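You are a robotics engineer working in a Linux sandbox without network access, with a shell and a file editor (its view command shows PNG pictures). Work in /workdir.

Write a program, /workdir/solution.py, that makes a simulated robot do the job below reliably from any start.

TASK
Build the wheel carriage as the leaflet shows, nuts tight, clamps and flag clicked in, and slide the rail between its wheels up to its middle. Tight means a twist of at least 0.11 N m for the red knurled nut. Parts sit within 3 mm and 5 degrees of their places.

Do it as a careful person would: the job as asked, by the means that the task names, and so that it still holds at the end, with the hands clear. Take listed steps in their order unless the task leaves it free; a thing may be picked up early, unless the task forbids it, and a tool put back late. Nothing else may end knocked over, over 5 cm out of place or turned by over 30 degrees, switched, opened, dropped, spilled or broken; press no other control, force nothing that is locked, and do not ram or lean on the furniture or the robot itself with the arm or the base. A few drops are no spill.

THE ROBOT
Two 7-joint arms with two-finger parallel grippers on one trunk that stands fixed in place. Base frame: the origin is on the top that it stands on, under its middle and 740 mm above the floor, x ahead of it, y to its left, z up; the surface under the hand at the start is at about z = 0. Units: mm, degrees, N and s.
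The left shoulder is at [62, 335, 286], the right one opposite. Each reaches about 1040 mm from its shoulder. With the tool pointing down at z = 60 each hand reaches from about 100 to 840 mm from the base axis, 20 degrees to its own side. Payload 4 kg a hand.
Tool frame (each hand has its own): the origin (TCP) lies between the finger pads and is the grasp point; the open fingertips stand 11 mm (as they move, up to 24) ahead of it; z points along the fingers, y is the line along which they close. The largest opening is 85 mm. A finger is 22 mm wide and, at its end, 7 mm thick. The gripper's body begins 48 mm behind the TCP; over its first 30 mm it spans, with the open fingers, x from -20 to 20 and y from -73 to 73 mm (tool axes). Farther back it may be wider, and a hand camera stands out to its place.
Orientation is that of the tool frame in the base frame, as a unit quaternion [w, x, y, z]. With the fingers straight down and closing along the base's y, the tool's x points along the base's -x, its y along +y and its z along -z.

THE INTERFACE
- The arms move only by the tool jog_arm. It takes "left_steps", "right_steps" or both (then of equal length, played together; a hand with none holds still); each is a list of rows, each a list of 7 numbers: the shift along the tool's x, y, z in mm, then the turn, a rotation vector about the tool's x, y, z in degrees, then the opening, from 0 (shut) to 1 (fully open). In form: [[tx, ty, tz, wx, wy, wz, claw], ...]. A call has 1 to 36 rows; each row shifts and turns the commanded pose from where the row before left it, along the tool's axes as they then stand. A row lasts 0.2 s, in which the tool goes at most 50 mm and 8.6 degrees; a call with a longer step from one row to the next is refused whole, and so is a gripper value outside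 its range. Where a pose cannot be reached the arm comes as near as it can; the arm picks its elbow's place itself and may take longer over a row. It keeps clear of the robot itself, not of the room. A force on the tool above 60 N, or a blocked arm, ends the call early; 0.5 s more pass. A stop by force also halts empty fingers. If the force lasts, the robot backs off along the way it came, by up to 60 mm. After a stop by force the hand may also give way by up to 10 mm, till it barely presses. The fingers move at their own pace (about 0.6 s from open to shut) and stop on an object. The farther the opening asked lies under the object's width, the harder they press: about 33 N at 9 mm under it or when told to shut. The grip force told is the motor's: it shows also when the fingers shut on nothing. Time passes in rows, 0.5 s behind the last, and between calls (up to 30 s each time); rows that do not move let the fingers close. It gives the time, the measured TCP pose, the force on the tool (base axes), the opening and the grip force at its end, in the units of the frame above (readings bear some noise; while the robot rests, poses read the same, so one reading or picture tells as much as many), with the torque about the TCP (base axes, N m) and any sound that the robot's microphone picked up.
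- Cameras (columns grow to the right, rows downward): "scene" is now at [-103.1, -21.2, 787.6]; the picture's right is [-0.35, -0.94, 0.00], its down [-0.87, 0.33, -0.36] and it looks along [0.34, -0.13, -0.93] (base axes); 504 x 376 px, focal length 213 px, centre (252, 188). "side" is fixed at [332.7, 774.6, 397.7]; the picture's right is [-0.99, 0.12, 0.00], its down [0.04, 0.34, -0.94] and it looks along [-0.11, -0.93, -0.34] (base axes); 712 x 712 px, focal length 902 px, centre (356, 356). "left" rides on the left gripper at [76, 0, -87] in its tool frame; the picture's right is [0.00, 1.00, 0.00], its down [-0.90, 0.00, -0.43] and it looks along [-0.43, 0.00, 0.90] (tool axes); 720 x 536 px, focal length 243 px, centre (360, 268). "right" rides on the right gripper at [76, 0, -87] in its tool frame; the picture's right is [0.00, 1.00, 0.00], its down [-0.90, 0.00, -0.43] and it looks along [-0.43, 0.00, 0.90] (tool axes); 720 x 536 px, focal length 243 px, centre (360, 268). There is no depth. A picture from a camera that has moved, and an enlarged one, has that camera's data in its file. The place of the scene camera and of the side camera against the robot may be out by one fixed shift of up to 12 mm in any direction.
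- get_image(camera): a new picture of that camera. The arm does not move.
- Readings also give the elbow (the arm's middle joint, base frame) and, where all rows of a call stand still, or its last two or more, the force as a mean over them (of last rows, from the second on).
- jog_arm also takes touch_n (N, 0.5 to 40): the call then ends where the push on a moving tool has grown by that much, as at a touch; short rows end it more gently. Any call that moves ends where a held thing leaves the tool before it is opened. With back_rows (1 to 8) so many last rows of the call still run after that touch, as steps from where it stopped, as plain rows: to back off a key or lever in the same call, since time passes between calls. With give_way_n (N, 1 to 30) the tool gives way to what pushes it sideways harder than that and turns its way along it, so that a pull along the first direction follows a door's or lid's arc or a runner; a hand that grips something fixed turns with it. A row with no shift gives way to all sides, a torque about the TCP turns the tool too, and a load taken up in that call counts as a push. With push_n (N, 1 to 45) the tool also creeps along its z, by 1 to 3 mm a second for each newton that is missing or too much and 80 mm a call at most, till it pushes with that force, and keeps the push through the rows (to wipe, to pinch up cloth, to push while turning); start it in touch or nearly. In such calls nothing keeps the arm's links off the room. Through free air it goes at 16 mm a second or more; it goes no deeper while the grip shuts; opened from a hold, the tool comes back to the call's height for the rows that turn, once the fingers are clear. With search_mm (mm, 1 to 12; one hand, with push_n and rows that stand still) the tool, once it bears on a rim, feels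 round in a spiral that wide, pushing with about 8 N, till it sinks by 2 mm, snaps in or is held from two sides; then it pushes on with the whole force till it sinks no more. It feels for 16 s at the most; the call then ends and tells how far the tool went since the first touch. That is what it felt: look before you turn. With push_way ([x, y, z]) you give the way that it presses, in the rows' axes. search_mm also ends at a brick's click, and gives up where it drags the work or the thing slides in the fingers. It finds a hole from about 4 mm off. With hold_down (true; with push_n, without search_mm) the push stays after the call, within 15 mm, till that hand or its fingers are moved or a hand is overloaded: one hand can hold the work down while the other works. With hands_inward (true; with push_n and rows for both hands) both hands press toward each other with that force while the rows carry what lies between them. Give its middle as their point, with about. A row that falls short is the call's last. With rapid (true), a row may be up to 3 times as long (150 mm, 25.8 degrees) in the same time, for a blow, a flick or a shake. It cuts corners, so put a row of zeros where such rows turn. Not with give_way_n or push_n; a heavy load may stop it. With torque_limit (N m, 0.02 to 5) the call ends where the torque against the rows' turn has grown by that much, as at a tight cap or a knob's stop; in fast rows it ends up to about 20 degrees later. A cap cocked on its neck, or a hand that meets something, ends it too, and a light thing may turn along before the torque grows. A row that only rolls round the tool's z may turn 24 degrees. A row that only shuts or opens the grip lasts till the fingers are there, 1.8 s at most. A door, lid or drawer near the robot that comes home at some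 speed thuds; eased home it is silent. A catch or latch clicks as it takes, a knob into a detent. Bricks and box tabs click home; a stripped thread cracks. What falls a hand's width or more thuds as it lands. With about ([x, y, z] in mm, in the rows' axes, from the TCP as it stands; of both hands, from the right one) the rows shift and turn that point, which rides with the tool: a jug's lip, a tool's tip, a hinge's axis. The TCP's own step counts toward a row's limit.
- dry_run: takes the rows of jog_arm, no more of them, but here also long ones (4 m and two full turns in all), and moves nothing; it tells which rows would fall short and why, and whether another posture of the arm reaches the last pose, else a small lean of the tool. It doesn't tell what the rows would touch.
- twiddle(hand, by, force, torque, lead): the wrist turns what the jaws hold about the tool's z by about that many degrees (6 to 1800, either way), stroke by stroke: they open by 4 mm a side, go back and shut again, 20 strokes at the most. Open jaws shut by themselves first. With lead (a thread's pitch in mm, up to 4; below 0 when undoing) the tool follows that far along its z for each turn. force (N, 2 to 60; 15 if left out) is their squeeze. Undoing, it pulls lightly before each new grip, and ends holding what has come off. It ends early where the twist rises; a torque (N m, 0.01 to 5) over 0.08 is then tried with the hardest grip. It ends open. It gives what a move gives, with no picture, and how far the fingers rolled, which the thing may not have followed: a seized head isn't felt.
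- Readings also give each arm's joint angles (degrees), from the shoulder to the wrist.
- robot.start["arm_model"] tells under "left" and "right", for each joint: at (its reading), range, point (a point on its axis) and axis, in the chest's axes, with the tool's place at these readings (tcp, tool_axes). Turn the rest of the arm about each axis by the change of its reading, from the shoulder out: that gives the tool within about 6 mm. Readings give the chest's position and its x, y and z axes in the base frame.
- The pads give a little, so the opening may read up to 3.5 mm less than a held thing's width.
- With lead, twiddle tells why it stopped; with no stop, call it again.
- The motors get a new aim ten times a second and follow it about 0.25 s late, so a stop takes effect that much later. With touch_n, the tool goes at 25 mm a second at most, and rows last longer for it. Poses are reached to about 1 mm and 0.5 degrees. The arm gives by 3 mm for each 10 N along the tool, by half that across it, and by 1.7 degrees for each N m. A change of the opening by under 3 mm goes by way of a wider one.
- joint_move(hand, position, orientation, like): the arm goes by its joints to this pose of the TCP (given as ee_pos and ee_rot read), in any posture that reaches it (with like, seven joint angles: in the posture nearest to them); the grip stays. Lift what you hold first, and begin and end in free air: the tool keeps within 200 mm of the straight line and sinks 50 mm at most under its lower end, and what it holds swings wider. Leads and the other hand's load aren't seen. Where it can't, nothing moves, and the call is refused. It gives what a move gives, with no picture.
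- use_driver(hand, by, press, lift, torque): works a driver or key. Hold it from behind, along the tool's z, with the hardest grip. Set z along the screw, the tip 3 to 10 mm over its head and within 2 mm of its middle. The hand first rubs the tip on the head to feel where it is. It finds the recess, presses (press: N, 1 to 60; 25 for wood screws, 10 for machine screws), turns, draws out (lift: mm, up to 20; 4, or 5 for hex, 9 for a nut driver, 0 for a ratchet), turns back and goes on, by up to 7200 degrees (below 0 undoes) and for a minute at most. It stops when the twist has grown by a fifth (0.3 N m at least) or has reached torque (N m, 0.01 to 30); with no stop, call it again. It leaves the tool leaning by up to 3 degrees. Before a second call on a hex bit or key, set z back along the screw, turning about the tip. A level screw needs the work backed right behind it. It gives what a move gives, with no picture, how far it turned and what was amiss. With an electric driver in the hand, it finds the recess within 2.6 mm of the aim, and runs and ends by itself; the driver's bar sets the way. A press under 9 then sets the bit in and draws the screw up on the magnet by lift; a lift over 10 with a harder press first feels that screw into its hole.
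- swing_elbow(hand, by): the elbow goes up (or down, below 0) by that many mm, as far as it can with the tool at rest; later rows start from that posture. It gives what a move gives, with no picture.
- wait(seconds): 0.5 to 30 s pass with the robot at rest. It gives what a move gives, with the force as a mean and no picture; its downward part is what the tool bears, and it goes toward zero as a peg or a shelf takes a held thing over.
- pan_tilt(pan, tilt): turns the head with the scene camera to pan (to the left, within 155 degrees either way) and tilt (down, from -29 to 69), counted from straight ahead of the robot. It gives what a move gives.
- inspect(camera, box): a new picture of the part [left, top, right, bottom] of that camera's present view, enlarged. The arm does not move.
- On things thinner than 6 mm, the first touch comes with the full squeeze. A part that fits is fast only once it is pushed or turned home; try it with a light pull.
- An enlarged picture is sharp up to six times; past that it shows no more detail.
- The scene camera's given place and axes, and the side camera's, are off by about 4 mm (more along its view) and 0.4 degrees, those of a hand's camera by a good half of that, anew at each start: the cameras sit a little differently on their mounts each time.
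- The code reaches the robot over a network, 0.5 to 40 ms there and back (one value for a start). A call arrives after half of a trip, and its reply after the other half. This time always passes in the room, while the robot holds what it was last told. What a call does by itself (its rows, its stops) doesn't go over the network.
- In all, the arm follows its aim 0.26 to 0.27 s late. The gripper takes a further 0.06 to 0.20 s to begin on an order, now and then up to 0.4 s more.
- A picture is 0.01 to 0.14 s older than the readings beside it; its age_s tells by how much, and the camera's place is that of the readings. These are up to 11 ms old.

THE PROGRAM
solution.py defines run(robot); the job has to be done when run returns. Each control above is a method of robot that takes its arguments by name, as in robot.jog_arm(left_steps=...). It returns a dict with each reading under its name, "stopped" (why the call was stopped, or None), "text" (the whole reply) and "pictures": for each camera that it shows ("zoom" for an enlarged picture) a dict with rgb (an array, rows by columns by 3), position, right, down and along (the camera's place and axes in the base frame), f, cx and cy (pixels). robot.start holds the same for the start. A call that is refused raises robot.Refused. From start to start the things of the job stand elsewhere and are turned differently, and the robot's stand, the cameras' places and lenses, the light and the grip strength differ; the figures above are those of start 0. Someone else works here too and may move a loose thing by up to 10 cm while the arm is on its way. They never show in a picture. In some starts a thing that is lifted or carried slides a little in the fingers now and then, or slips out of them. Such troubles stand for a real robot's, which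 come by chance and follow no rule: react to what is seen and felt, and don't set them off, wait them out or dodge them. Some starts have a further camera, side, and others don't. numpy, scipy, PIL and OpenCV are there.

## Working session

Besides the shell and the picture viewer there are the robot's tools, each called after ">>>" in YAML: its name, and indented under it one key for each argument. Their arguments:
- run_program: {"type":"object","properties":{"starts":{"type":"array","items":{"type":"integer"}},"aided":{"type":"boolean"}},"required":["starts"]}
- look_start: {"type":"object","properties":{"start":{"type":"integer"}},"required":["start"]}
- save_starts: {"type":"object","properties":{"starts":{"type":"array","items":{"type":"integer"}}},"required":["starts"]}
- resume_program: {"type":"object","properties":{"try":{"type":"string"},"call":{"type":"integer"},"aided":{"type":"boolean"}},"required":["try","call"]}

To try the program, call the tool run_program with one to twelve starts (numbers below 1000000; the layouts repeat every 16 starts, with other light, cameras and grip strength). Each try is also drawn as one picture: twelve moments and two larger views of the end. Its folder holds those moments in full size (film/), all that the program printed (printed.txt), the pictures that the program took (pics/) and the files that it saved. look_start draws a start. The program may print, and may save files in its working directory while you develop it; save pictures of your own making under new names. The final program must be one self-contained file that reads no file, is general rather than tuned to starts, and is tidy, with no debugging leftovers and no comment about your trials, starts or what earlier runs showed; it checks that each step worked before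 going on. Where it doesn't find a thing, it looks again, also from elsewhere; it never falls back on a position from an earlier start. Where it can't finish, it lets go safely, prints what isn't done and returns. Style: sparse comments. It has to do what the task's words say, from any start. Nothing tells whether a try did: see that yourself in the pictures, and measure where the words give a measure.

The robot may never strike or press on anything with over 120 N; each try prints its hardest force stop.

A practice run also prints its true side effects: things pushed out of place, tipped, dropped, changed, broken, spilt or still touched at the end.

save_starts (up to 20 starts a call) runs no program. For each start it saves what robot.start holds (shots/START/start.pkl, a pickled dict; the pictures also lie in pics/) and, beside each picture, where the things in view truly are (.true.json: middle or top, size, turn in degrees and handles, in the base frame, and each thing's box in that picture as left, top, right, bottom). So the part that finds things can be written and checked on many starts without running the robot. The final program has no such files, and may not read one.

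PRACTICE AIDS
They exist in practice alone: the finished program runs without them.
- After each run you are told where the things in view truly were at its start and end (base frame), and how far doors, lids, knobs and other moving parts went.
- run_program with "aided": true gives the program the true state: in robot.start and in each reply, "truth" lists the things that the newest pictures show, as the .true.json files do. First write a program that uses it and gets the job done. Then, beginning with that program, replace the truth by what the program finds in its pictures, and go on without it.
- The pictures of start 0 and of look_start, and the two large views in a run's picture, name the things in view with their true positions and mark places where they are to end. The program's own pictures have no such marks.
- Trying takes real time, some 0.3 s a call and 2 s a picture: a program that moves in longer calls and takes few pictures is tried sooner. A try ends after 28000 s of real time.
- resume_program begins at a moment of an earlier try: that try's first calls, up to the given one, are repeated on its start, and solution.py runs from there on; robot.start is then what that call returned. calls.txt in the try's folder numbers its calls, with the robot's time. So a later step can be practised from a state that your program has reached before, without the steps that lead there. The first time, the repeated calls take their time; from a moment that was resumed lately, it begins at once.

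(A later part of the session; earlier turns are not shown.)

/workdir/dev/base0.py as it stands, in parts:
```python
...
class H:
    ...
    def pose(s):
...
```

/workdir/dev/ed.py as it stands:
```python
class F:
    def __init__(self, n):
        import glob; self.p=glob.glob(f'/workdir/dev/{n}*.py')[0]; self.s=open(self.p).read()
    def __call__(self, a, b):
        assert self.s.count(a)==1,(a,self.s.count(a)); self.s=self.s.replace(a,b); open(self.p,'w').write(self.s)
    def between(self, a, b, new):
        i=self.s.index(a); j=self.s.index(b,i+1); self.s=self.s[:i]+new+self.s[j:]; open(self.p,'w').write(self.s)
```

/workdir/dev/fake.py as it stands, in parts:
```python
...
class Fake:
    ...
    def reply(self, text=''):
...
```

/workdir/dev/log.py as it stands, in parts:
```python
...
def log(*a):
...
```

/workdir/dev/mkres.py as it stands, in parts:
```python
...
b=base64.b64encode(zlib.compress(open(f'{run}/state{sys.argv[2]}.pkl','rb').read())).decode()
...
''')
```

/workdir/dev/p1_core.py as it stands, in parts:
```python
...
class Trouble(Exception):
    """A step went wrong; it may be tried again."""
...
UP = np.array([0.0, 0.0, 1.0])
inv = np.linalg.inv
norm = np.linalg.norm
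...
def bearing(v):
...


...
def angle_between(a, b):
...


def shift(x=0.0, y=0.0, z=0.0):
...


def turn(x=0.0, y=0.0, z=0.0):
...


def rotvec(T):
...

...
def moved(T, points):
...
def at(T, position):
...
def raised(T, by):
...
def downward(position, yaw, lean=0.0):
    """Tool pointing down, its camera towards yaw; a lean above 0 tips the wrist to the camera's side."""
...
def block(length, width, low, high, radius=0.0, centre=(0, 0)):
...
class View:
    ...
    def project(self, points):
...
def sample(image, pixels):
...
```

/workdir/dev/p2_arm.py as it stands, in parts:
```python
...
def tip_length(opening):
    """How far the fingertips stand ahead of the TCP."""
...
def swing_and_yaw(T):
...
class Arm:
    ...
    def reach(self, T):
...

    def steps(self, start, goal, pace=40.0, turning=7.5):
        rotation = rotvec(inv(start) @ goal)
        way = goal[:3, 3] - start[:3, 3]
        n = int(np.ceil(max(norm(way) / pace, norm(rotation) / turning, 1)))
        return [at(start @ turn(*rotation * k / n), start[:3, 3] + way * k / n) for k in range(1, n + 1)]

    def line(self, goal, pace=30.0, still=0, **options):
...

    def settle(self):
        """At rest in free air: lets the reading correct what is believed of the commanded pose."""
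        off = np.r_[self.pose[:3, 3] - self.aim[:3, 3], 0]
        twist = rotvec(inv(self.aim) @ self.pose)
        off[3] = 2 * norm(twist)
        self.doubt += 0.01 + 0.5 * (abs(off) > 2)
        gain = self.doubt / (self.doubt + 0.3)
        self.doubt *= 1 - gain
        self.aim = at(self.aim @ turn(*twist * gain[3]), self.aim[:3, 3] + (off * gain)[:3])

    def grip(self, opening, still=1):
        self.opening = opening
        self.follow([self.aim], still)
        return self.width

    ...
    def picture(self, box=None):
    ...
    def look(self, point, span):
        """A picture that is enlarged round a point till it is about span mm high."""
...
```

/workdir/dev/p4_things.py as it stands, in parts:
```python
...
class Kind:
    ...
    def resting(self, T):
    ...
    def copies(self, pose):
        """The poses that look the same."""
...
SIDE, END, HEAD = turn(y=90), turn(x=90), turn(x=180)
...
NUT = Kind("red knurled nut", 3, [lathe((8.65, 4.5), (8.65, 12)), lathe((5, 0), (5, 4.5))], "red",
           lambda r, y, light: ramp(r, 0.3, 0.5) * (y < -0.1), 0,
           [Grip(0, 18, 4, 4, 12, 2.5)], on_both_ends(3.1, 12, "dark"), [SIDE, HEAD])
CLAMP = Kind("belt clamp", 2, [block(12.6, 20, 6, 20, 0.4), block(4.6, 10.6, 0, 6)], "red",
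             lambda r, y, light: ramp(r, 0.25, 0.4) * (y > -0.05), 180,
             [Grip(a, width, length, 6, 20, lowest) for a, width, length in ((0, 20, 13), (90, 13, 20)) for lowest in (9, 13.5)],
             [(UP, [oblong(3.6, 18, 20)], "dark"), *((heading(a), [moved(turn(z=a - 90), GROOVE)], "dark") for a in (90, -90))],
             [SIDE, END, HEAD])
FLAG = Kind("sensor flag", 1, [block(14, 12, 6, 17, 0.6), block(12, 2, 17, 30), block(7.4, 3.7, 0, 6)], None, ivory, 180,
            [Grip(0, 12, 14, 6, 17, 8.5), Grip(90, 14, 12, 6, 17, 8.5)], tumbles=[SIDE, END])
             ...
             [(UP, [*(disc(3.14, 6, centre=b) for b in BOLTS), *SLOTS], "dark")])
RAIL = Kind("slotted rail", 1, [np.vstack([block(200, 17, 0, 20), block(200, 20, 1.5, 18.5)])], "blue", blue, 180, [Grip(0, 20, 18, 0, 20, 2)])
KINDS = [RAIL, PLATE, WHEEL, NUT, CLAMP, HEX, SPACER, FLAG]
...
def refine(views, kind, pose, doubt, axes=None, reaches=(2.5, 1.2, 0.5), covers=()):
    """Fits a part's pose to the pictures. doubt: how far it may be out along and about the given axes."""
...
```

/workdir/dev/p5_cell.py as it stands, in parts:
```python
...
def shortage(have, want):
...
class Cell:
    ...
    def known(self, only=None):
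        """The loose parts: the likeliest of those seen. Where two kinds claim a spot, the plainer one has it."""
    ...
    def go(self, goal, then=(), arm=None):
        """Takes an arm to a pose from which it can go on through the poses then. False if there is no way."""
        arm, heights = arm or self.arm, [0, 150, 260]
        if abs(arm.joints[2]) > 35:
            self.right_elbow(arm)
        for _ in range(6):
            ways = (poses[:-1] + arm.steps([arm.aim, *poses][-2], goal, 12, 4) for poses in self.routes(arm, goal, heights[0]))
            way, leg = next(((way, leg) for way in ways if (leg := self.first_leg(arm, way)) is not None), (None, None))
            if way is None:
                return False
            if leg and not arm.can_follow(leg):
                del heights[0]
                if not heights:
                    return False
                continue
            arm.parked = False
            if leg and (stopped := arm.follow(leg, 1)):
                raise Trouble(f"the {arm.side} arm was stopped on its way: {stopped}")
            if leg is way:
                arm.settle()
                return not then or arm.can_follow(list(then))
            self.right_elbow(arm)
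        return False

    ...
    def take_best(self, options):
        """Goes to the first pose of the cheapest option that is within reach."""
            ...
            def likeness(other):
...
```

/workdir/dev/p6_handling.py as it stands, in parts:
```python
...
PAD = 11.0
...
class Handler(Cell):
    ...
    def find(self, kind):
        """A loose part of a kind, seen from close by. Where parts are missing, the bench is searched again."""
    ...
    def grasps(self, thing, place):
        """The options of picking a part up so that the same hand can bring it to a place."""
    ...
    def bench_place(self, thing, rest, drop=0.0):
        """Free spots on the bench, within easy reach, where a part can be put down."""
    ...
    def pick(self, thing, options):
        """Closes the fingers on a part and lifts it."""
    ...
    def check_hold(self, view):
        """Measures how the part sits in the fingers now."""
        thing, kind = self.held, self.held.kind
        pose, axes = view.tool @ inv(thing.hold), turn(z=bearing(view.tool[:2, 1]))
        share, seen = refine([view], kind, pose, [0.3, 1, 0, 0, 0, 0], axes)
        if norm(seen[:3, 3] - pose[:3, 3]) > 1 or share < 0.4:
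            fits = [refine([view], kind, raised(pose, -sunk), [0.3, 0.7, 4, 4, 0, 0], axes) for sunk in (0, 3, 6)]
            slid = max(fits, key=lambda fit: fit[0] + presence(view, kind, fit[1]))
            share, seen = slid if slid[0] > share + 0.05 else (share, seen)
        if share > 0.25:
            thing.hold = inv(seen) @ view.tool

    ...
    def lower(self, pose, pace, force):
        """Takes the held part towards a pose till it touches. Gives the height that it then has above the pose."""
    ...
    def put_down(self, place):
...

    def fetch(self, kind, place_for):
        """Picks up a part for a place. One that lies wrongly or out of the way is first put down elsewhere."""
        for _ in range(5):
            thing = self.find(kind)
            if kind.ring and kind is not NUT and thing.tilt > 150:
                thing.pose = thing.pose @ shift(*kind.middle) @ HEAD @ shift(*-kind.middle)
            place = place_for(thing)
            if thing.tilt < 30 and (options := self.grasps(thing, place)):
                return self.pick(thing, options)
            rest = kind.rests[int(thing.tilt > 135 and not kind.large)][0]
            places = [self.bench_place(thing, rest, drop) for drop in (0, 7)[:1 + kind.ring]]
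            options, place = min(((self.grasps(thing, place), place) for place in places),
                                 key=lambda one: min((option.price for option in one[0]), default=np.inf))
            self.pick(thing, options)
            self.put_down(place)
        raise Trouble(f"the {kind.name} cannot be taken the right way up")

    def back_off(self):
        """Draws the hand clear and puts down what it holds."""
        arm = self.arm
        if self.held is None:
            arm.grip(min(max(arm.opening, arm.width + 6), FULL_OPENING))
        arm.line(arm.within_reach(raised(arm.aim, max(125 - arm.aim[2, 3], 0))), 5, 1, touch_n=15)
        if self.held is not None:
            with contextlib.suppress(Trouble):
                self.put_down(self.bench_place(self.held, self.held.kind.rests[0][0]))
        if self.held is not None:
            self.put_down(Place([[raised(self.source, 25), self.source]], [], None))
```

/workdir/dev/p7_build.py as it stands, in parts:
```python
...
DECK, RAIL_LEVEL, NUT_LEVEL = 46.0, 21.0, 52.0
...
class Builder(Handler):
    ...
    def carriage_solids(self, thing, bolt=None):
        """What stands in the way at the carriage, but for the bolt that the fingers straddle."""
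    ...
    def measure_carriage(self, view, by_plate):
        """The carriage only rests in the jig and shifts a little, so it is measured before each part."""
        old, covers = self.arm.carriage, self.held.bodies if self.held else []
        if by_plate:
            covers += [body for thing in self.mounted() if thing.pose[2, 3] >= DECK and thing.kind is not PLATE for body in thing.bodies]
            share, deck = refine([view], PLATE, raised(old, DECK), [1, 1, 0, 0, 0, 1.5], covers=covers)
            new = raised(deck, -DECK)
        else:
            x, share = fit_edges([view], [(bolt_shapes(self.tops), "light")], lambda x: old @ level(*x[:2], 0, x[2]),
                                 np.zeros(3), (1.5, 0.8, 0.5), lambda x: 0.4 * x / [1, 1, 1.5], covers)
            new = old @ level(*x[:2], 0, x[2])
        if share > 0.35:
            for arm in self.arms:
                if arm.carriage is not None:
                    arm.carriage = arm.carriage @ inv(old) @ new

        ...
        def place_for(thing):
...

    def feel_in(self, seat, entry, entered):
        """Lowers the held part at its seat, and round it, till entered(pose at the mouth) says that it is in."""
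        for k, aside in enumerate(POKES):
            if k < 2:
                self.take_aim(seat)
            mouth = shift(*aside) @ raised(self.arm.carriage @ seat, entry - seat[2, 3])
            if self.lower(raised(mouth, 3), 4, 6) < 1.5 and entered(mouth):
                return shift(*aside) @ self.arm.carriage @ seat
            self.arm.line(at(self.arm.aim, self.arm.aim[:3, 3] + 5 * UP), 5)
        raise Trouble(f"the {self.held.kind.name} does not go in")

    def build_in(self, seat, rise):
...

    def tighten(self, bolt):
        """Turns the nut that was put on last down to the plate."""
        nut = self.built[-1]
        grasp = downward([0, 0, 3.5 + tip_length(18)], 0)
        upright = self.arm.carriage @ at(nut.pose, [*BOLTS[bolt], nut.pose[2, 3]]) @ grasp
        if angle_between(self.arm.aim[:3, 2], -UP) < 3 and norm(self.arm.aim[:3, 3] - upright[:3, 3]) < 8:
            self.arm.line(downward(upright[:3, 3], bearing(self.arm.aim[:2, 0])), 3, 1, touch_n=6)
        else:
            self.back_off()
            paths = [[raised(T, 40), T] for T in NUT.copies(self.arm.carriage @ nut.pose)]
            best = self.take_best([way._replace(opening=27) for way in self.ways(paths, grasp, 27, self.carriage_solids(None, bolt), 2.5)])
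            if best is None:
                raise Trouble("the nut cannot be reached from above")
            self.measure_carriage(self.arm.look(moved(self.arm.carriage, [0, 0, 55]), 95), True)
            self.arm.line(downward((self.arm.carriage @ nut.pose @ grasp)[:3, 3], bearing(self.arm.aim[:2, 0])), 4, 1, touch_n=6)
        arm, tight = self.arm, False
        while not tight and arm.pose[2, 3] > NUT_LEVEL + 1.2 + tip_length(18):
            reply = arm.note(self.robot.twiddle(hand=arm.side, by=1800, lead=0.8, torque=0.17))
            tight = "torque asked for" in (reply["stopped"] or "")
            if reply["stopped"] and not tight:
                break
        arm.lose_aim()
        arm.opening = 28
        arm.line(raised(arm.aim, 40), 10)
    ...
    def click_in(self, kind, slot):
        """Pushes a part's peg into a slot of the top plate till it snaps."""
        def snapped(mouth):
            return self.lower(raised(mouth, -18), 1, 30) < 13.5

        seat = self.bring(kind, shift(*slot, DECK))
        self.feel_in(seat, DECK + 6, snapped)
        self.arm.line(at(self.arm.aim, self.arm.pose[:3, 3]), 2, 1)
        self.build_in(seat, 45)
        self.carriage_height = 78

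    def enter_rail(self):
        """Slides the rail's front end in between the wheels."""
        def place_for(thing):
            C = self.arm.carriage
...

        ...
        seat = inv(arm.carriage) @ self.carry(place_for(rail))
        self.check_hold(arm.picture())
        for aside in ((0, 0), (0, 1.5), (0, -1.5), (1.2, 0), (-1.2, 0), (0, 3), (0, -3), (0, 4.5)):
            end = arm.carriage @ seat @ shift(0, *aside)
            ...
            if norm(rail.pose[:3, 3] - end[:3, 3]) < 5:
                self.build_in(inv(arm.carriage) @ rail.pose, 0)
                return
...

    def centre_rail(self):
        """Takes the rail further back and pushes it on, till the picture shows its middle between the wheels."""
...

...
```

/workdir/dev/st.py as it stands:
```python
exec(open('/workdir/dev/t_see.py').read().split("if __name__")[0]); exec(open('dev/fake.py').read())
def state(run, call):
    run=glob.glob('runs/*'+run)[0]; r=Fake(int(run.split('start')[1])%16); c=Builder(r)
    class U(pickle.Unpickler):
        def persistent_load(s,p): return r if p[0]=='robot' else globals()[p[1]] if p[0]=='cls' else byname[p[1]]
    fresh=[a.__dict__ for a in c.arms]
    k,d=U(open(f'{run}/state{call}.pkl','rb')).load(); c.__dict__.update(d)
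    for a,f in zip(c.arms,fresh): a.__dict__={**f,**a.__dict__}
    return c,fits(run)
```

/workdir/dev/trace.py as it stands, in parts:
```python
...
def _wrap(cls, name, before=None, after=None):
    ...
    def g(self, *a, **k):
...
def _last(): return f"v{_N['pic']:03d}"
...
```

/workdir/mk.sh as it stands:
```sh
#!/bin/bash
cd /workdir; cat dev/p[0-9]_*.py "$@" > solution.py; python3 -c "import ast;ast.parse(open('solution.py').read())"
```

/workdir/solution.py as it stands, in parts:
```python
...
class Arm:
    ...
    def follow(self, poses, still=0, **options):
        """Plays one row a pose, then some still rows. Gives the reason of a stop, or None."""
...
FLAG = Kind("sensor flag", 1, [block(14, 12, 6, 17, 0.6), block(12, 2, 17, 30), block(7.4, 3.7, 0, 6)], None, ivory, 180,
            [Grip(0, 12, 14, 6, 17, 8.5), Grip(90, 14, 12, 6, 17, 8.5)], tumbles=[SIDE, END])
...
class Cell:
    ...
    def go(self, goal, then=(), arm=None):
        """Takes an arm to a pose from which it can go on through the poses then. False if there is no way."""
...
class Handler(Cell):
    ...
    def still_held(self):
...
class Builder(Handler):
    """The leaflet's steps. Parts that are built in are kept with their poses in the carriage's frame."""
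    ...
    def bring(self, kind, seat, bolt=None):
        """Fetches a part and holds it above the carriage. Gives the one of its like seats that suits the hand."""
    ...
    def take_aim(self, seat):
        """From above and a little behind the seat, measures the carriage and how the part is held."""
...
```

```bash
cd /workdir; cat > /tmp/e1.py <<'E'
exec(open('/workdir/dev/ed.py').read())
f=F('p2')
f.between('    def settle(self):','    def grip(self','''    def settle(self, noise=0.3):
        """In free air: lets the reading, which has this variance, correct what is believed of the commanded pose."""
        off = np.r_[self.pose[:3, 3] - self.aim[:3, 3], 0]
        twist = rotvec(inv(self.aim) @ self.pose)
        off[3] = 2 * norm(twist)
        self.doubt += 0.03 + 0.5 * (off ** 2 > 12 * noise)
        gain = self.doubt / (self.doubt + noise)
        self.doubt *= 1 - gain
        self.aim = at(self.aim @ turn(*twist * gain[3]), self.aim[:3, 3] + (off * gain)[:3])

''')
f=F('p5')
f('''                arm.settle()
                return not then''','''                arm.settle(1.5)
                return not then''')
f=F('p4')
f('[block(14, 12, 6, 17, 0.6), block(12, 2, 17, 30)','[np.vstack([block(14, 12, 6.7, 16.3, 0.7), block(12.6, 10.6, 6, 17)]), block(12, 2, 17, 30)')
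f('block(200, 20, 1.5, 18.5)','block(200, 19.4, 1.5, 18.5)')
f=F('p6')
f('slid[0] > share + 0.05','slid[0] > max(share + 0.15, 0.55)')
f.between('    def fetch(self','    def back_off','''    def relay(self, thing):
        """Grasps and a place on the bench that set a part upright, or else lay it where that can be done."""
        kind = thing.kind
        rest = kind.rests[int(thing.tilt > 135 and not kind.large)][0]
        places = [self.bench_place(thing, rest, drop) for drop in (0, 7)[:1 + kind.ring]]
        options, place = min(((self.grasps(thing, place), place) for place in places),
                             key=lambda one: min((option.price for option in one[0]), default=np.inf))
        if not options and (holds := self.holds(thing, places[-1])):
            _, (pose, *_), hold, grip = holds[0]
            place = self.bench_place(thing, kind.resting(at(pose, [0, 0, 0])))
            if paths := [path for path in place.paths
                         if any(way.price < 1 for way in self.ways([path], hold, grip.width + 14, place.solids, 0, 1))]:
                place = place._replace(paths=paths)
                options = self.grasps(thing, place)
        return options, place

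    def fetch(self, kind, place_for):
        """Picks up a part for a place. One that lies wrongly or out of the way is first put down elsewhere."""
        for _ in range(6):
            thing = self.find(kind)
            if kind.ring and kind is not NUT and thing.tilt > 150:
                thing.pose = thing.pose @ shift(*kind.middle) @ HEAD @ shift(*-kind.middle)
            if thing.tilt < 30 and (options := self.grasps(thing, place_for(thing))):
                return self.pick(thing, options)
            options, place = self.relay(thing)
            self.pick(thing, options)
            self.put_down(place)
        raise Trouble(f"the {kind.name} cannot be taken the right way up")

''')
f=F('p7')
f('''        if share > 0.35:
            for arm''','''        if share < 0.15:
            raise Trouble("the carriage is not in its place in the jig")
        if share > 0.35:
            for arm''')
f('''            if self.lower(raised(mouth, 3), 4, 6) < 1.5 and entered(mouth):
                return''','''            if self.hover(raised(mouth, 3)) and entered(mouth):
                return''')
f('''    def feel_in(self''','''    def hover(self, pose):
        """Brings the held part exactly to a pose just below it. False if it touches something."""
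        for _ in range(2):
            if self.lower(pose, 4, 6) > 1.5:
                return False
            if not self.arm.reply["stopped"]:
                self.arm.settle()
        self.arm.line(pose @ self.held.hold)
        return True

    def feel_in(self''')
f.between('    def tighten(self','        arm, tight = self.arm','''    def straddle(self, nut, bolt):
        """Brings upright, open fingers round a nut. The strokes need an arm that is not folded up tightly."""
        def cramp(arm):
            return 8 * shortage(norm(arm.reach(arm.carriage @ nut.pose @ grasp)) - 250, 90)

        arm, grasp = self.arm, downward([0, 0, 3.5 + tip_length(18)], 0)
        near = norm(arm.aim[:3, 3] - (arm.carriage @ nut.pose @ grasp)[:3, 3]) < 8
        if cramp(arm) or not near or angle_between(arm.aim[:3, 2], -UP) > 3:
            self.back_off()
            paths = [[raised(T, 40), T] for T in NUT.copies(arm.carriage @ nut.pose)]
            ways = self.ways(paths, grasp, 27, self.carriage_solids(None, bolt), 2.5)
            if not self.take_best([way._replace(price=way.price + cramp(way.arm), opening=27) for way in ways]):
                raise Trouble("the nut cannot be reached from above")
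            arm = self.arm
            arm.line(arm.aim, still=2)
            arm.settle()
            self.measure_carriage(arm.look(moved(arm.carriage, [0, 0, 55]), 95), True)
        arm.line(downward((arm.carriage @ nut.pose @ grasp)[:3, 3], bearing(arm.aim[:2, 0])), 4, 1, touch_n=6)

    def tighten(self, bolt):
        """Turns the nut that was put on last down to the plate."""
        nut = self.built[-1]
        self.straddle(nut, bolt)
''')
f('''        self.check_hold(arm.picture())
''','''        _, seen = refine([view := arm.picture()], RAIL, view.tool @ inv(rail.hold), [1, 1, 0, 0, 0, 1], rail.pose)
        rail.hold = inv(seen) @ view.tool
''')
f('self.build_in(inv(arm.carriage) @ rail.pose, 0)','self.build_in(seat, 45)')
f.between('    def centre_rail(self','    def steps(self','''    def rail_overhang(self, side):
        """How far the rail's end on one side stands beyond its place."""
        arm = self.arm
        view = arm.look(moved(arm.carriage, [side * 65, 0, DECK]), 130)
        with contextlib.suppress(Trouble):
            self.measure_carriage(view, True)
        u = np.arange(50, 220, 0.2)
        lines = [[[side * x, v, RAIL_LEVEL + 19] for x in u] for v in range(-8, 9, 2)]
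        blue = np.sort(sample(view.likeness(RAIL), view.project(moved(arm.carriage, lines))), 0)[-3] > 0.5
        if not blue.any():
            raise Trouble("the rail is not to be seen in the carriage")
        return u[blue][-1] - 100

    def centre_rail(self):
        """Pushes the rail on by its end, so that the wheels alone guide it, till its middle is between them."""
        rail, deeper = self.built[-1], 0.0
        fingers = downward([100 + PAD, 0, tip_length(0) - 4], 180)
        for _ in range(5):
            off, C = rail.pose[0, 3], self.arm.carriage
            side, back = np.sign(off), abs(off) + 12
            end = shift(z=RAIL_LEVEL) @ turn(z=90 - 90 * side)
            holds = [shift(z=5) @ turn(x=swing) @ shift(z=-5) @ fingers @ turn(z=roll) for swing in (0, 15, -15, 30, -30) for roll in (0, 180)]
            path = [C @ end @ shift(u, 0, up) for u, up in ((back, 50), (back, 0), (0, 0))]
            solids = self.carriage_solids(None)[:-1]
            best = self.take_best([way._replace(price=way.price + k / 3, opening=0.1, hold=hold)
                                   for k, hold in enumerate(holds) for way in self.ways([path], hold, 0, solids, 2.5)])
            if best is None:
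                raise Trouble("the rail's end cannot be reached")
            arm, pushed = self.arm, self.arm.carriage @ end
            if arm.line(pushed @ shift(back) @ best.hold, 5, 2, touch_n=4):
                rail.pose = shift(side * 15) @ rail.pose
                raise Trouble("the fingers met something behind the rail")
            arm.settle()
            arm.line(pushed @ shift(-deeper) @ best.hold, 3, 2, touch_n=10)
            arm.line(pushed @ shift(12) @ best.hold, 6)
            arm.opening = 50
            arm.line(pushed @ shift(12, 0, 50) @ best.hold, 12, 2)
            over = self.rail_overhang(side)
            rail.pose = at(rail.pose, [side * over, 0, RAIL_LEVEL])
            if abs(over) < 1.3:
                return
            deeper = np.clip(deeper + over, 0, 2) if over > 0 else 0
        raise Trouble("the rail does not stay at its middle")

''')
E
python /tmp/e1.py; cat > /tmp/t.py <<'E'
exec(open('/workdir/dev/st.py').read())
import time
c,Fs=state('020_start43',596)
P=[d for d in Fs if d['view']=='v085'][0]['pose']
t=c.known(CLAMP)[0]; t.pose=P
t0=time.time(); o,pl=c.relay(t); b=min(o,key=lambda o:o.price); print(len(o),b.price,b.arm.side,swing_and_yaw(b.poses[-1]),len(pl.paths),time.time()-t0)
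for p in pl.paths[::3]:
    t.pose=p[-1]; o,_=c.relay(t); b=min(o,key=lambda o:o.price); print(t.middle,t.pose[:3,2],round(b.price,1),b.arm.side,angle_between(b.poses[-1][:3,2],-UP))
E
python /tmp/t.py
```

```text
8 0.7360437545183275 left (array([0., 0., 0.]), np.float64(19.415614841484473)) 9 0.2532045841217041
[350.08 -61.21   6.3 ] [-0.65 -0.76  0.  ] 8.4 left 33.75
[350.08 -61.21   6.3 ] [0.65 0.76 0.  ] 7.0 left 45.00000000000001
[ 245.11 -131.26    6.3 ] [-0.94 -0.33  0.  ] 6.9 left 45.00000000000001
```

```bash
cd /workdir
cat > dev/x6.py <<'E'

def _where(c, seat):
    c.still_held(); P = inv(c.arm.carriage @ seat) @ c.held.pose
    return f"{P[:3,3]} r {rotvec(P)} F {c.arm.force} w {c.arm.width}"
_K = [0]
def _click(self, kind, slot):
    seat = self.bring(kind, shift(*slot, DECK)); arm = self.arm
    self.take_aim(seat)
    if kind is FLAG:
        for u, v in itertools.product((-1.6, -0.8, 0, 0.8, 1.6), repeat=2):
            mouth = arm.carriage @ seat @ shift(u, v, 6)
            self.hover(raised(mouth, 3))
            self.lower(raised(mouth, -5), 1, 5); log('POKE', u, v, _where(self, seat))
            arm.line(raised(arm.aim, 5), 5)
        self.take_aim(seat)
    u, v = [(1.5, 1.5), (-1.5, 1), (0, 0), (0, 0), (0, 0), (0, 0)][_K[0]]; _K[0] += 1
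    mouth = arm.carriage @ seat @ shift(u, v, 6)
    self.hover(raised(mouth, 3)); log('HOVER', _where(self, seat))
    self.lower(raised(mouth, -5), 1, 3); log('TOUCH', _where(self, seat))
    arm.follow([arm.aim] * 3, push_n=26, search_mm=4, push_way=[float(x) for x in -arm.aim[2, :3]]); log('SEARCH', _where(self, seat))
    if 'snap' not in arm.reply['text']:
        arm.line(raised(arm.aim, 10), 5); self.take_aim(seat)
        raise Trouble('no snap')
    arm.line(arm.aim, 2, 2); log('AFTER', _where(self, seat))
    self.build_in(seat, 45); self.carriage_height = 78
    arm.look(moved(arm.carriage, [*slot, 55]), 70)
Builder.click_in = _click
def _rail(c, r, s, side):
    log('overhang', _last(), side, r, [(t['centre'], t['yaw'], t['tilt'], t['foot_top_z']) for t in c.robot.truth or [] if t['name'] in ('slotted rail', 'top plate')])
_wrap(Builder, 'rail_overhang', after=_rail)
_wrap(Builder, 'enter_rail', after=lambda c, r, s: c.rail_overhang(np.sign(c.built[-1].pose[0, 3])))
E
python dev/mkres.py 020_start43 461; ./mk.sh dev/log.py dev/trace.py dev/resume.py dev/x6.py; cat > /tmp/t.py <<'E'
import os,sys
os.chdir('/tmp'); src=open('/workdir/solution.py').read(); g={}; exec(src,g)
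exec(open('/workdir/dev/fake.py').read(),g); import pickle; g['pickle']=pickle
r=g['Spy'](g['Fake'](11)); b=g['Builder'](r); print([s[0] for s in b.steps()], b.arm.side, b.arm.carriage is not None, len(b.built))
E
python /tmp/t.py
```

```text
['click the sensor flag in', 'click a belt clamp in', 'click a belt clamp in', 'slide the rail in', 'bring the rail to its middle'] left True 13
```

>>> resume_program:
  try: "020_start43"
  call: 461
  aided: true

```text
start 43: the program ran to its end; ended at 2481 s after 1745 calls; force stops 0; side effects: vc base was pushed out of place; picture: runs/021_start43/film.png
truly, at the start (base frame, mm): round spacer middle [254.0, -108.0, 5.0], turned -107.0 degrees; guide wheel middle [268.0, 113.0, 5.0], turned 113.0 degrees; round spacer middle [277.0, 163.0, 5.0], turned -10.0 degrees; round spacer middle [276.0, 308.0, 5.0], turned -95.0 degrees; guide wheel middle [353.0, 181.0, 5.0], turned -117.0 degrees; round spacer middle [205.0, 116.0, 5.0], turned 49.0 degrees; guide wheel middle [322.0, 234.0, 5.0], turned -90.0 degrees; round spacer middle [436.0, 188.0, 5.0], turned -179.0 degrees; hex spacer middle [105.0, 35.0, 5.0], turned -6.0 degrees; top plate middle [356.0, -164.0, 18.0], turned -96.0 degrees; slotted rail middle [427.0, 43.0, 10.0], turned -87.0 degrees; red knurled nut middle [127.0, -78.0, 6.0], turned -93.0 degrees; red knurled nut middle [197.0, -95.0, 6.0], turned 15.0 degrees; red knurled nut middle [149.0, -221.0, 6.0], turned 20.0 degrees; belt clamp middle [334.0, -227.0, 16.0], turned -96.0 degrees; belt clamp middle [287.0, -253.0, 7.0], turned 77.0 degrees
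truly, at the end (base frame, mm): round spacer middle [355.0, 29.0, 12.0], turned -169.0 degrees; guide wheel middle [313.0, 7.0, 22.0], turned 112.0 degrees; round spacer middle [313.0, 6.0, 32.0], turned -10.0 degrees; round spacer middle [355.0, 29.0, 32.0], turned -96.0 degrees; guide wheel middle [355.0, -15.0, 22.0], turned -116.0 degrees; round spacer middle [355.0, -16.0, 12.0], turned -11.0 degrees; guide wheel middle [355.0, 29.0, 22.0], turned -91.0 degrees; round spacer middle [354.0, -15.0, 32.0], turned -180.0 degrees; hex spacer middle [313.0, 7.0, 12.0], turned -29.0 degrees; top plate middle [333.0, 7.0, 40.0], turned -90.0 degrees; slotted rail middle [427.0, 43.0, 10.0], turned -87.0 degrees; red knurled nut middle [355.0, -16.0, 50.0], turned -87.0 degrees; red knurled nut middle [313.0, 6.0, 50.0], turned 20.0 degrees; red knurled nut middle [355.0, 28.0, 50.0], turned 27.0 degrees; belt clamp middle [334.0, -228.0, 16.0], turned -96.0 degrees; belt clamp middle [287.0, -253.0, 7.0], turned 77.0 degrees
Stopped: the right arm finds no way to its rest. Not done: click the sensor flag in; click a belt clamp in; click a belt clamp in; slide the rail in; bring the rail to its middle.
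2206 calls 2481 s; real 3210 ['no snap', 'no sensor flag is to be found', 'no sensor flag is to be found', 'the right arm finds no way to its rest', 'the right arm finds no way to its rest', 'the right arm finds no way to its rest', 'the right arm finds no way to its rest', 'the right arm finds no way to its rest']
```

```bash
cd /workdir; grep -v " go \|lower to" runs/021_start43/log.txt | cut -c1-200 | head -62; grep -n "TROUBLE" runs/021_start43/log.txt | head -5
```

```text
[461 0s] ===== _click sensor flag (0, 18.56) real 1702
[463 1112s] jump left True [ 14.  25. -56. 111.  26.  56.  82.] [ 53.  15.  -2. 113.   1.  51. 108.]
[469 1118s] examine v002 True flag [ 368.  -249.2   21.4] tilt 0 yaw 84 sc 2.40
[472 1123s] best left price 1.7 [ 368.  -249.2   39.2] yaw -96 swing 0 open 26 of 12
[476 1130s] picked v003 sensor flag w 11.9 11.9 hold [-0.9  0.  17.5] r [-0.   0.1 -0. ]
[479 1133s] best left price 0.9 [263.7   8.1  78.5] yaw -89 swing 0 open None of 2
[481 1134s] hold v004 moved [-0.4  0.1  0. ] 0.0deg w 11.9 shares [0.88] pres 0.38
[481 1134s] carriage v004 [0.2 0.1] -0.7deg [0.95]
[485 1141s] POKE -1.6 -1.6 [-1.2 -1.5  5.6] r [-0.3  0.1 -0. ] F [-0.1  0.7  1. ] w 11.9
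[490 1146s] POKE -1.6 -0.8 [-1.3 -1.2  5.5] r [ 0.2  0.1 -0. ] F [-0.4 -0.2  1.2] w 11.9
[495 1152s] POKE -1.6 0 [-1.7  0.   5.5] r [ 0.2  0.1 -0. ] F [-0.4  0.6  0.5] w 11.9
[500 1157s] POKE -1.6 0.8 [-1.1  0.2  1.5] r [ 0.2 -0.3 -0. ] F [-0.1  0.3  0.9] w 11.9
[505 1163s] POKE -1.6 1.6 [-1.1  1.9  0.9] r [ 0.2 -0.  -0. ] F [ 0.4 -0.6  2.6] w 11.9
[506 1164s] jog_arm heard: snap
[510 1169s] POKE -0.8 -1.6 [-0.5 -2.1  3.5] r [-0.2 -0.  -0. ] F [-0.1  0.6  0.6] w 11.9
[515 1175s] POKE -0.8 -0.8 [-0.2 -0.8  3.8] r [-0.2 -0.   0.1] F [-0.8 -0.5 -0.2] w 11.9
[520 1180s] POKE -0.8 0 [ 0.1 -0.2  4.1] r [-0.3  0.1 -0. ] F [ 0.5  0.7 -1.6] w 11.9
[525 1186s] POKE -0.8 0.8 [0.3 0.3 4. ] r [-0.2 -0.  -0. ] F [ 0.3 -0.7 -1. ] w 11.9
[530 1192s] POKE -0.8 1.6 [-0.7  1.9  4.3] r [-0.3  0.1 -0. ] F [ 0.3  0.8 -0.8] w 11.9
[535 1198s] POKE 0 -1.6 [ 0.5 -1.6  4.3] r [-0.3  0.1 -0. ] F [ 0.   0.5 -1.5] w 11.9
[540 1203s] POKE 0 -0.8 [ 0.4 -0.2  3.8] r [-0.2 -0.  -0. ] F [-0.2  0.   2.4] w 11.9
[545 1209s] POKE 0 0 [0.6 1.  3.2] r [-0.2 -0.1 -0. ] F [-1.4  1.6  2.6] w 11.9
[550 1215s] POKE 0 0.8 [1.3 1.2 3.1] r [ 0.3  0.1 -0. ] F [-1.6  1.9  1.8] w 11.9
[555 1220s] POKE 0 1.6 [0.9 2.  4.4] r [-0.1 -0.  -0. ] F [-0.9  0.6 -0.7] w 11.9
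[560 1226s] POKE 0.8 -1.6 [-0.  -2.   4.5] r [-0.2 -0.  -0. ] F [-0.4  0.4 -0.4] w 11.9
[565 1232s] POKE 0.8 -0.8 [-0.2 -0.6  3.8] r [-0.2 -0.1 -0. ] F [0.6 0.  1. ] w 11.9
[570 1238s] POKE 0.8 0 [0.7 0.7 3.5] r [-0.2 -0.  -0. ] F [ 0.  -0.7 -1.1] w 11.9
[575 1244s] POKE 0.8 0.8 [1.5 2.1 4.4] r [-0.1 -0.  -0. ] F [ 0.1  0.4 -1.3] w 11.9
[580 1249s] POKE 0.8 1.6 [1.1 3.  4.5] r [-0.2 -0.   0.1] F [-0.3  0.2 -0.6] w 11.9
[585 1255s] POKE 1.6 -1.6 [ 1.7 -2.5  4.3] r [-0.2 -0.  -0. ] F [-0.5  0.3 -0.4] w 11.9
[590 1260s] POKE 1.6 -0.8 [ 1.9 -0.1  4.6] r [-0.2 -0.   0.1] F [0.2 0.3 0. ] w 11.9
[595 1266s] POKE 1.6 0 [2.7 0.1 4.6] r [-0.2 -0.   0.1] F [-0.7  0.4  0.4] w 11.9
[600 1272s] POKE 1.6 0.8 [2.9 1.2 4.5] r [-0.1 -0.  -0. ] F [ 0.2 -0.4 -0.4] w 11.9
[605 1278s] POKE 1.6 1.6 [2.3 0.5 4.7] r [-0.2  0.1 -0. ] F [ 0.1 -0.5 -0.6] w 11.9
[608 1280s] hold v005 moved [ 0.4 -0.1 -0. ] 0.0deg w 11.9 shares [0.89] pres 0.00
[608 1280s] carriage v005 [ 0.7 -0.6] 0.0deg [0.38]
[611 1284s] HOVER [1.8 0.9 8.4] r [-0.2  0.1  0. ] F [-0.6 -0.9 -2. ] w 11.9
[612 1286s] TOUCH [2.6 1.7 4.4] r [-0.2 -0.   0. ] F [ 0.  -0.1 -0.6] w 11.9
[613 1304s] jog_arm the left tool went since the first touch: [-5.7, 1.1, -3.5]
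[613 1304s] SEARCH [ 2.6 -3.1  0.3] r [ 0.7 -1.7  2.9] F [ 8.7 -0.4  5.4] w 11.9
[616 1306s] hold v006 moved [0.6 0.6 0. ] 0.0deg w 12.3 shares [0.55] pres 0.00
[616 1306s] carriage v006 [0. 0.] -0.0deg [0.19]
[616 1306s] TROUBLE no snap
[616 1306s] BACK OFF
[620 1310s] best left price 0.0 [350.7   8.5  32.5] yaw -90 swing 0 open None of 33
[621 1310s] hold v007 moved [-0.7 -0.4 -0. ] 0.0deg w 12.1 shares [0.94] pres 0.19
[627 1314s] examine v008 False flag [352.3   7.4  15.1] tilt 1 yaw -90 sc 2.40
[630 1317s] scan v009 [1, 0, 0, 0, 2, 0, 0, 1]
[636 1323s] examine v011 False flag [353.4  25.7  15. ] tilt 0 yaw 0 sc 1.85
[639 1326s] scan v012 [1, 0, 0, 0, 2, 0, 0, 1]
[642 1329s] scan v013 [1, 0, 0, 0, 2, 0, 0, 0]
[645 1332s] scan v014 [1, 0, 0, 0, 2, 0, 0, 0]
[648 1334s] scan v015 [1, 0, 0, 0, 2, 0, 0, 0]
[651 1337s] scan v016 [1, 0, 0, 0, 2, 0, 0, 0]
[654 1339s] scan v017 [1, 0, 0, 0, 2, 0, 0, 0]
[657 1341s] scan v018 [1, 0, 0, 0, 2, 0, 0, 1]
[660 1344s] examine v019 False flag [375.7 -11.1  15. ] tilt 0 yaw 91 sc 0.58
[663 1347s] scan v020 [1, 0, 0, 0, 2, 0, 0, 0]
[666 1350s] scan v021 [1, 0, 0, 0, 2, 0, 0, 0]
[669 1355s] scan v022 [1, 0, 0, 0, 2, 0, 0, 0]
[672 1358s] scan v023 [1, 0, 0, 0, 2, 0, 0, 0]
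[675 1364s] scan v024 [1, 0, 0, 0, 2, 0, 0, 0]
125:[616 1306s] TROUBLE no snap
309:[793 1505s] TROUBLE no sensor flag is to be found
430:[939 1683s] TROUBLE no sensor flag is to be found
831:[1262 1913s] TROUBLE the right arm finds no way to its rest
1181:[1516 2060s] TROUBLE the right arm finds no way to its rest
```

```bash
cd /workdir
cat > dev/once.py <<'E'

def _once(self, step, *a):
    log('=====', step.__name__, *[getattr(x, 'name', x) for x in a if not isinstance(x, Arm)])
    try: step(*a)
    except Trouble as t: return t
Builder.attempt = _once
Builder.withdraw = lambda self: None
E
python - <<'E'
s=open('/workdir/dev/x6.py').read()
s=s.replace("(-1.6, -0.8, 0, 0.8, 1.6)","(-1.5, -0.75, 0, 0.75, 1.5)")
s=s.replace("""            self.lower(raised(mouth, -5), 1, 5); log('POKE', u, v, _where(self, seat))
            arm.line(raised(arm.aim, 5), 5)
""","""            h = _where(self, seat)[:18]
            self.lower(raised(mouth, -2.5), 1, 4); log('POKE', u, v, h, _where(self, seat), 'STOP' if arm.reply['stopped'] else '')
            if 'snap' in arm.reply['text']: raise Trouble('snapped')
            arm.line(raised(arm.aim, 6), 6)
            if 'snap' in arm.reply['text']: raise Trouble('snapped')
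""")
s=s.replace("self.lower(raised(mouth, -5), 1, 3); log('TOUCH'","self.lower(raised(mouth, -2), 1, 3); log('TOUCH'").replace("push_n=26","push_n=14")
open('/workdir/dev/x6.py','w').write(s)
E
./mk.sh dev/log.py dev/trace.py dev/resume.py dev/x6.py dev/once.py; sed -n '825,831p' runs/021_start43/log.txt | cut -c1-200; grep "dry" runs/021_start43/log.txt | sed -n '1,3p;20,22p' | cut -c1-330
```

```text
[1259 1911s] SWING right [-175.  -35.   63.  129.   32.   72.   41.]
[1261 1912s] REFUSED joint_move it found no way there; nothing moved
[1261 1912s] jump right False [-175.  -35.   63.  129.   32.   72.   41.] [-175.  -35.   63.  129.   32.   72.   41.]
[1262 1913s] swing_elbow right hand out of reach, approached as far as the arm can: row 1
[1262 1913s] SWING right [-175.  -35.   63.  129.   32.   72.   41.]
[1262 1913s] go right [ 175.1 -130.8  400. ] yaw 60 swing 0 False off [-109.6   24.5 -171. ] J [-175  -35   63  129   32   72   41]
[1262 1913s] TROUBLE the right arm finds no way to its rest
[739 1441s] dry right_steps right hand would fall short: row 14, 15, 19, 20, 21, 22, 23 (row 14: the arm would meet the other arm; short by 19.0 mm and 2.0 degrees; no clear posture reaches the last pose from here; it does with the tool turned by [8.0, -13.0, -2.0] degrees about the base
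[740 1441s] dry right_steps right hand would fall short: row 14, 15, 19, 20, 21, 22, 23 (row 14: the arm would meet the other arm; short by 19.0 mm and 2.0 degrees; no clear posture reaches the last pose from here; it does with the tool turned by [8.0, -13.0, -2.0] degrees about the base
[741 1441s] dry right_steps right hand would fall short: row 14, 15, 19, 20, 21, 22, 23 (row 14: the arm would meet the other arm; short by 19.0 mm and 2.0 degrees; no clear posture reaches the last pose from here; it does with the tool turned by [8.0, -13.0, -2.0] degrees about the base
```

>>> resume_program:
  try: "020_start43"
  call: 461
  aided: true

```text
start 43: the program ran to its end; ended at 1365 s after 207 calls; force stops 0; side effects: vc clamp is still touched; picture: runs/022_start43/film.png
truly, at the start (base frame, mm): round spacer middle [254.0, -108.0, 5.0], turned -107.0 degrees; guide wheel middle [268.0, 113.0, 5.0], turned 113.0 degrees; round spacer middle [277.0, 163.0, 5.0], turned -10.0 degrees; round spacer middle [276.0, 308.0, 5.0], turned -95.0 degrees; guide wheel middle [353.0, 181.0, 5.0], turned -117.0 degrees; round spacer middle [205.0, 116.0, 5.0], turned 49.0 degrees; guide wheel middle [322.0, 234.0, 5.0], turned -90.0 degrees; round spacer middle [436.0, 188.0, 5.0], turned -179.0 degrees; hex spacer middle [105.0, 35.0, 5.0], turned -6.0 degrees; top plate middle [356.0, -164.0, 18.0], turned -96.0 degrees; slotted rail middle [427.0, 43.0, 10.0], turned -87.0 degrees; red knurled nut middle [127.0, -78.0, 6.0], turned -93.0 degrees; red knurled nut middle [197.0, -95.0, 6.0], turned 15.0 degrees; red knurled nut middle [149.0, -221.0, 6.0], turned 20.0 degrees; belt clamp middle [334.0, -227.0, 16.0], turned -96.0 degrees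; belt clamp middle [287.0, -253.0, 7.0], turned 77.0 degrees
truly, at the end (base frame, mm): round spacer middle [266.0, 32.0, 21.0], turned -169.0 degrees; guide wheel middle [224.0, 10.0, 31.0], turned 112.0 degrees; round spacer middle [266.0, 32.0, 41.0], turned -96.0 degrees; guide wheel middle [265.0, -13.0, 31.0], turned -116.0 degrees; guide wheel middle [266.0, 32.0, 31.0], turned -91.0 degrees; hex spacer middle [223.0, 10.0, 21.0], turned -30.0 degrees; top plate middle [245.0, 9.0, 49.0], turned -90.0 degrees; slotted rail middle [427.0, 43.0, 10.0], turned -87.0 degrees; red knurled nut middle [266.0, -12.0, 59.0], turned -87.0 degrees; red knurled nut middle [224.0, 10.0, 59.0], turned 20.0 degrees; red knurled nut middle [266.0, 32.0, 59.0], turned 27.0 degrees; belt clamp middle [231.0, -20.0, 56.0], turned -90.0 degrees; belt clamp middle [231.0, 41.0, 97.0], turned -64.0 degrees; sensor flag middle [264.0, 9.0, 61.0], turned -90.0 degrees; carriage plate middle [245.0, 10.0, 37.0], turned -90.0 degrees; clamp holder middle [352.0, -204.0, 8.0], turned -96.0 degrees
Stopped: no snap. Not done: click a belt clamp in; slide the rail in; bring the rail to its middle.
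668 calls 1365 s; real 454 ['no snap']
```

```bash
cd /workdir; grep -v " go \|lower to\|jump" runs/022_start43/log.txt | cut -c1-170 | sed 's/ r \[[^]]*\] F/ F/' | tail -n +4
```

```text
[476 1130s] picked v003 sensor flag w 12.4 12.4 hold [-0.4  0.  17.1] r [-0.   0.2 -0. ]
[479 1133s] best left price 0.7 [263.7   8.6  78.1] yaw -89 swing 0 open None of 2
[481 1134s] hold v004 moved [-0.9  0.5 -0. ] 0.0deg w 12.4 shares [0.75, 0.66, 0.65, 0.43] pres 0.38
[481 1134s] carriage v004 [0.2 0.3] -0.7deg [0.89]
[485 1141s] POKE -1.5 -1.5 [-0.5 -1.4  9. ] r [-0.6 -1.5  6.4] F [ 0.5 -0.3  1. ] w 12.4 STOP
[490 1146s] POKE -1.5 -0.75 [-0.6 -1.7  9.8] r [-0.6 -1.7  6.2] F [-0.8  0.3  1. ] w 12.4 STOP
[495 1151s] POKE -1.5 0 [-1.3 -0.9  8.6] r [-0.8 -0.7  6.3] F [ 0.4 -0.4  0.9] w 12.4 STOP
[500 1157s] POKE -1.5 0.75 [-1.   0.8  9.3] r [-1.2  0.6  6.4] F [0.5 1.4 0.6] w 12.4 STOP
[505 1162s] POKE -1.5 1.5 [-1.1  1.6  8.3] r [-1.1  2.5  3.3] F [-1.3 -0.2 -0.8] w 12.4 
[510 1167s] POKE -0.75 -1.5 [-0.7 -1.   9.3] r [-0.3 -1.4  6.5] F [ 1.5 -0.8  2. ] w 12.4 STOP
[515 1172s] POKE -0.75 -0.75 [-0.4 -0.9  8.3] r [-0.2 -0.4  6.5] F [-0.3  0.4  1. ] w 12.4 STOP
[520 1178s] POKE -0.75 0 [-0.3  0.6  8.7] r [-0.1  0.8  6.6] F [0.8 0.3 1. ] w 12.1 STOP
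[525 1183s] POKE -0.75 0.75 [-0.2  1.2  9. ] r [0.1 0.6 3.6] F [ 0.4 -0.5  0.4] w 12.1 
[530 1188s] POKE -0.75 1.5 [-0.4  1.4  8.6] r [-0.6  1.2  4.2] F [-0.5 -0.4  0.4] w 12.1 
[535 1194s] POKE 0 -1.5 [-0.  -1.   9.1] r [ 0.2 -1.3  6.4] F [-0.9  0.4  1. ] w 12.1 STOP
[540 1199s] POKE 0 -0.75 [ 0.1 -0.4  9.8] r [-0.1 -0.1  6.5] F [0.2 0.6 0.9] w 12.1 STOP
[545 1205s] POKE 0 0 [-0.4  0.5  8.7] r [-0.4  0.1  4. ] F [ 0.4 -0.9 -0.1] w 12.1 
[550 1210s] POKE 0 0.75 [0.2 0.9 9.8] r [- [1.6 0.7 6.4] F [-0.3  0.1  0.5] w 12.1 STOP
[555 1215s] POKE 0 1.5 [1.2 2.1 9.5] r [0 [1.7 1.2 6.4] F [0.5 0.3 2. ] w 12.1 STOP
[560 1222s] POKE 0.75 -1.5 [ 1.3 -2.1  8.3] r [ 0.4 -2.1  6.5] F [0.5 0.  1.2] w 12.1 STOP
[565 1228s] POKE 0.75 -0.75 [ 1.3 -1.1  8.9] r [ 1.2 -1.1  6.3] F [0.1 0.7 1.9] w 12.1 
[568 1231s] POKE 0.75 0 [ 1.4  0.3 10.6] r [1.3 0.  6.4] F [-0.5 -0.4  2.5] w 12.1 
[573 1237s] POKE 0.75 0.75 [1.  0.1 9.3] r [  [0.4 0.5 3.4] F [-1.3  0.6 -0.3] w 12.1 
[578 1242s] POKE 0.75 1.5 [0.8 1.4 8.6] r [  [-0.3  1.3  3.1] F [0.3 0.9 0. ] w 12.1 
[583 1247s] POKE 1.5 -1.5 [ 2.2 -1.2  8.8] r [ 1.4 -1.3  6.5] F [-0.4  1.1  0.8] w 12.1 STOP
[588 1252s] POKE 1.5 -0.75 [ 1.4 -1.3  9.4] r [ 1.6 -0.2  6.5] F [-0.7 -0.5  1.1] w 12.1 STOP
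[593 1258s] POKE 1.5 0 [ 1.3 -0.4  8.9] r [1.6 0.2 6.4] F [-0.7 -0.2  1. ] w 12.1 STOP
[598 1263s] POKE 1.5 0.75 [2.1 2.4 8.3] r [- [1.6 1.5 6.6] F [0.1 0.2 1. ] w 12.1 STOP
[603 1268s] POKE 1.5 1.5 [1.7 1.8 9. ] r [- [1.6 0.8 6.4] F [0.2 0.3 1.2] w 12.1 STOP
[606 1270s] hold v005 moved [ 0.6 -0.1 -0. ] 0.0deg w 12.1 shares [0.73] pres 0.29
[606 1270s] carriage v005 [ 0.7 -0.3] 0.2deg [0.92]
[609 1274s] HOVER [1.8 1.6 8.4] F [ 0.3 -0.1  0.1] w 12.1
[610 1276s] TOUCH [0.6 0.2 6.5] F [0.1 0.3 1.1] w 12.1
[611 1280s] jog_arm the left tool went since the first touch: [0.8, 2.1, -5.0] | heard: snap | stopped in row 3 (left hand): it sank and bears again, or is held from two 
[611 1280s] SEARCH [-1.   1.7  1.2] F [-1.1  0.5  1.3] w 12.1
[612 1281s] AFTER [-0.9  1.7  1.2] F [ 0.6  0.9 -0.5] w 12.1
[615 1284s] ===== _click belt clamp (29, -14)
[621 1290s] examine v008 True clamp [ 334.  -228.4   15.7] tilt 0 yaw 84 sc 2.62
[624 1295s] best left price 1.8 [ 334.  -228.4   43.4] yaw -96 swing 0 open 34 of 4
[628 1302s] picked v009 belt clamp w 19.9 19.9 hold [-0. -0. 27.] r [ 0. -0. -0.]
[631 1304s] best left price 0.2 [231.1 -21.   83. ] yaw -90 swing 0 open None of 2
[633 1305s] hold v010 moved [-0.   0.1 -0. ] 0.0deg w 19.9 shares [0.51] pres 0.91
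[633 1305s] carriage v010 [-0.3  0.3] 0.1deg [0.85]
[636 1310s] HOVER [-0.4  0.3  9.1] F [-0.3  0.2 -0.5] w 19.9
[637 1312s] TOUCH [-1.4  0.4  4.7] F [0.8 0.  0.6] w 19.9
[638 1313s] jog_arm the left tool went since the first touch: [-0.3, -0.3, -0.7] | heard: snap | stopped in row 3 (left hand): it sank and bears again, or is held from tw
[638 1313s] SEARCH [-1.1  0.2 -0.5] F [-0.1  0.5  1.5] w 19.9
[639 1315s] AFTER [-1.   0.2 -0.5] F [1.  0.1 0.4] w 19.9
[642 1317s] ===== _click belt clamp (-29, -14)
[648 1324s] examine v013 True clamp [ 284.5 -255.1    3.9] tilt 0 yaw 21 sc 2.11
[651 1328s] best left price 1.7 [ 284.5 -255.1   31.5] yaw -159 swing 0 open 34 of 2
[655 1334s] picked v014 belt clamp w 20.6 20.6 hold [-0.4  0.  27.3] r [-0.  -0.2 -0. ]
[658 1338s] best left price 0.3 [231.3  36.9  83.3] yaw -90 swing 0 open None of 2
[660 1339s] hold v015 moved [ 0.  -0.2 -0. ] 0.0deg w 19.9 shares [0.49] pres 0.83
[660 1339s] carriage v015 [0.4 0.2] 0.2deg [0.87]
[663 1343s] HOVER [0.  0.6 9.3] F [-0.5 -0.1  0.8] w 19.9
[664 1345s] TOUCH [0.5 0.4 4.5] F [ 0.4  0.3 -0.6] w 19.9
[665 1362s] jog_arm the left tool went since the first touch: [-0.2, -0.5, 0.0]
[665 1362s] SEARCH [ 1.3  0.5 -0.5] F [-1.   0.4  6.9] w 19.9
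[668 1365s] hold v016 moved [-0. -0.  0.] 0.0deg w 19.9 shares [0.53] pres 0.83
[668 1365s] carriage v016 [-0.3 -0.4] -0.0deg [0.88]
[668 1365s] TROUBLE no snap
```

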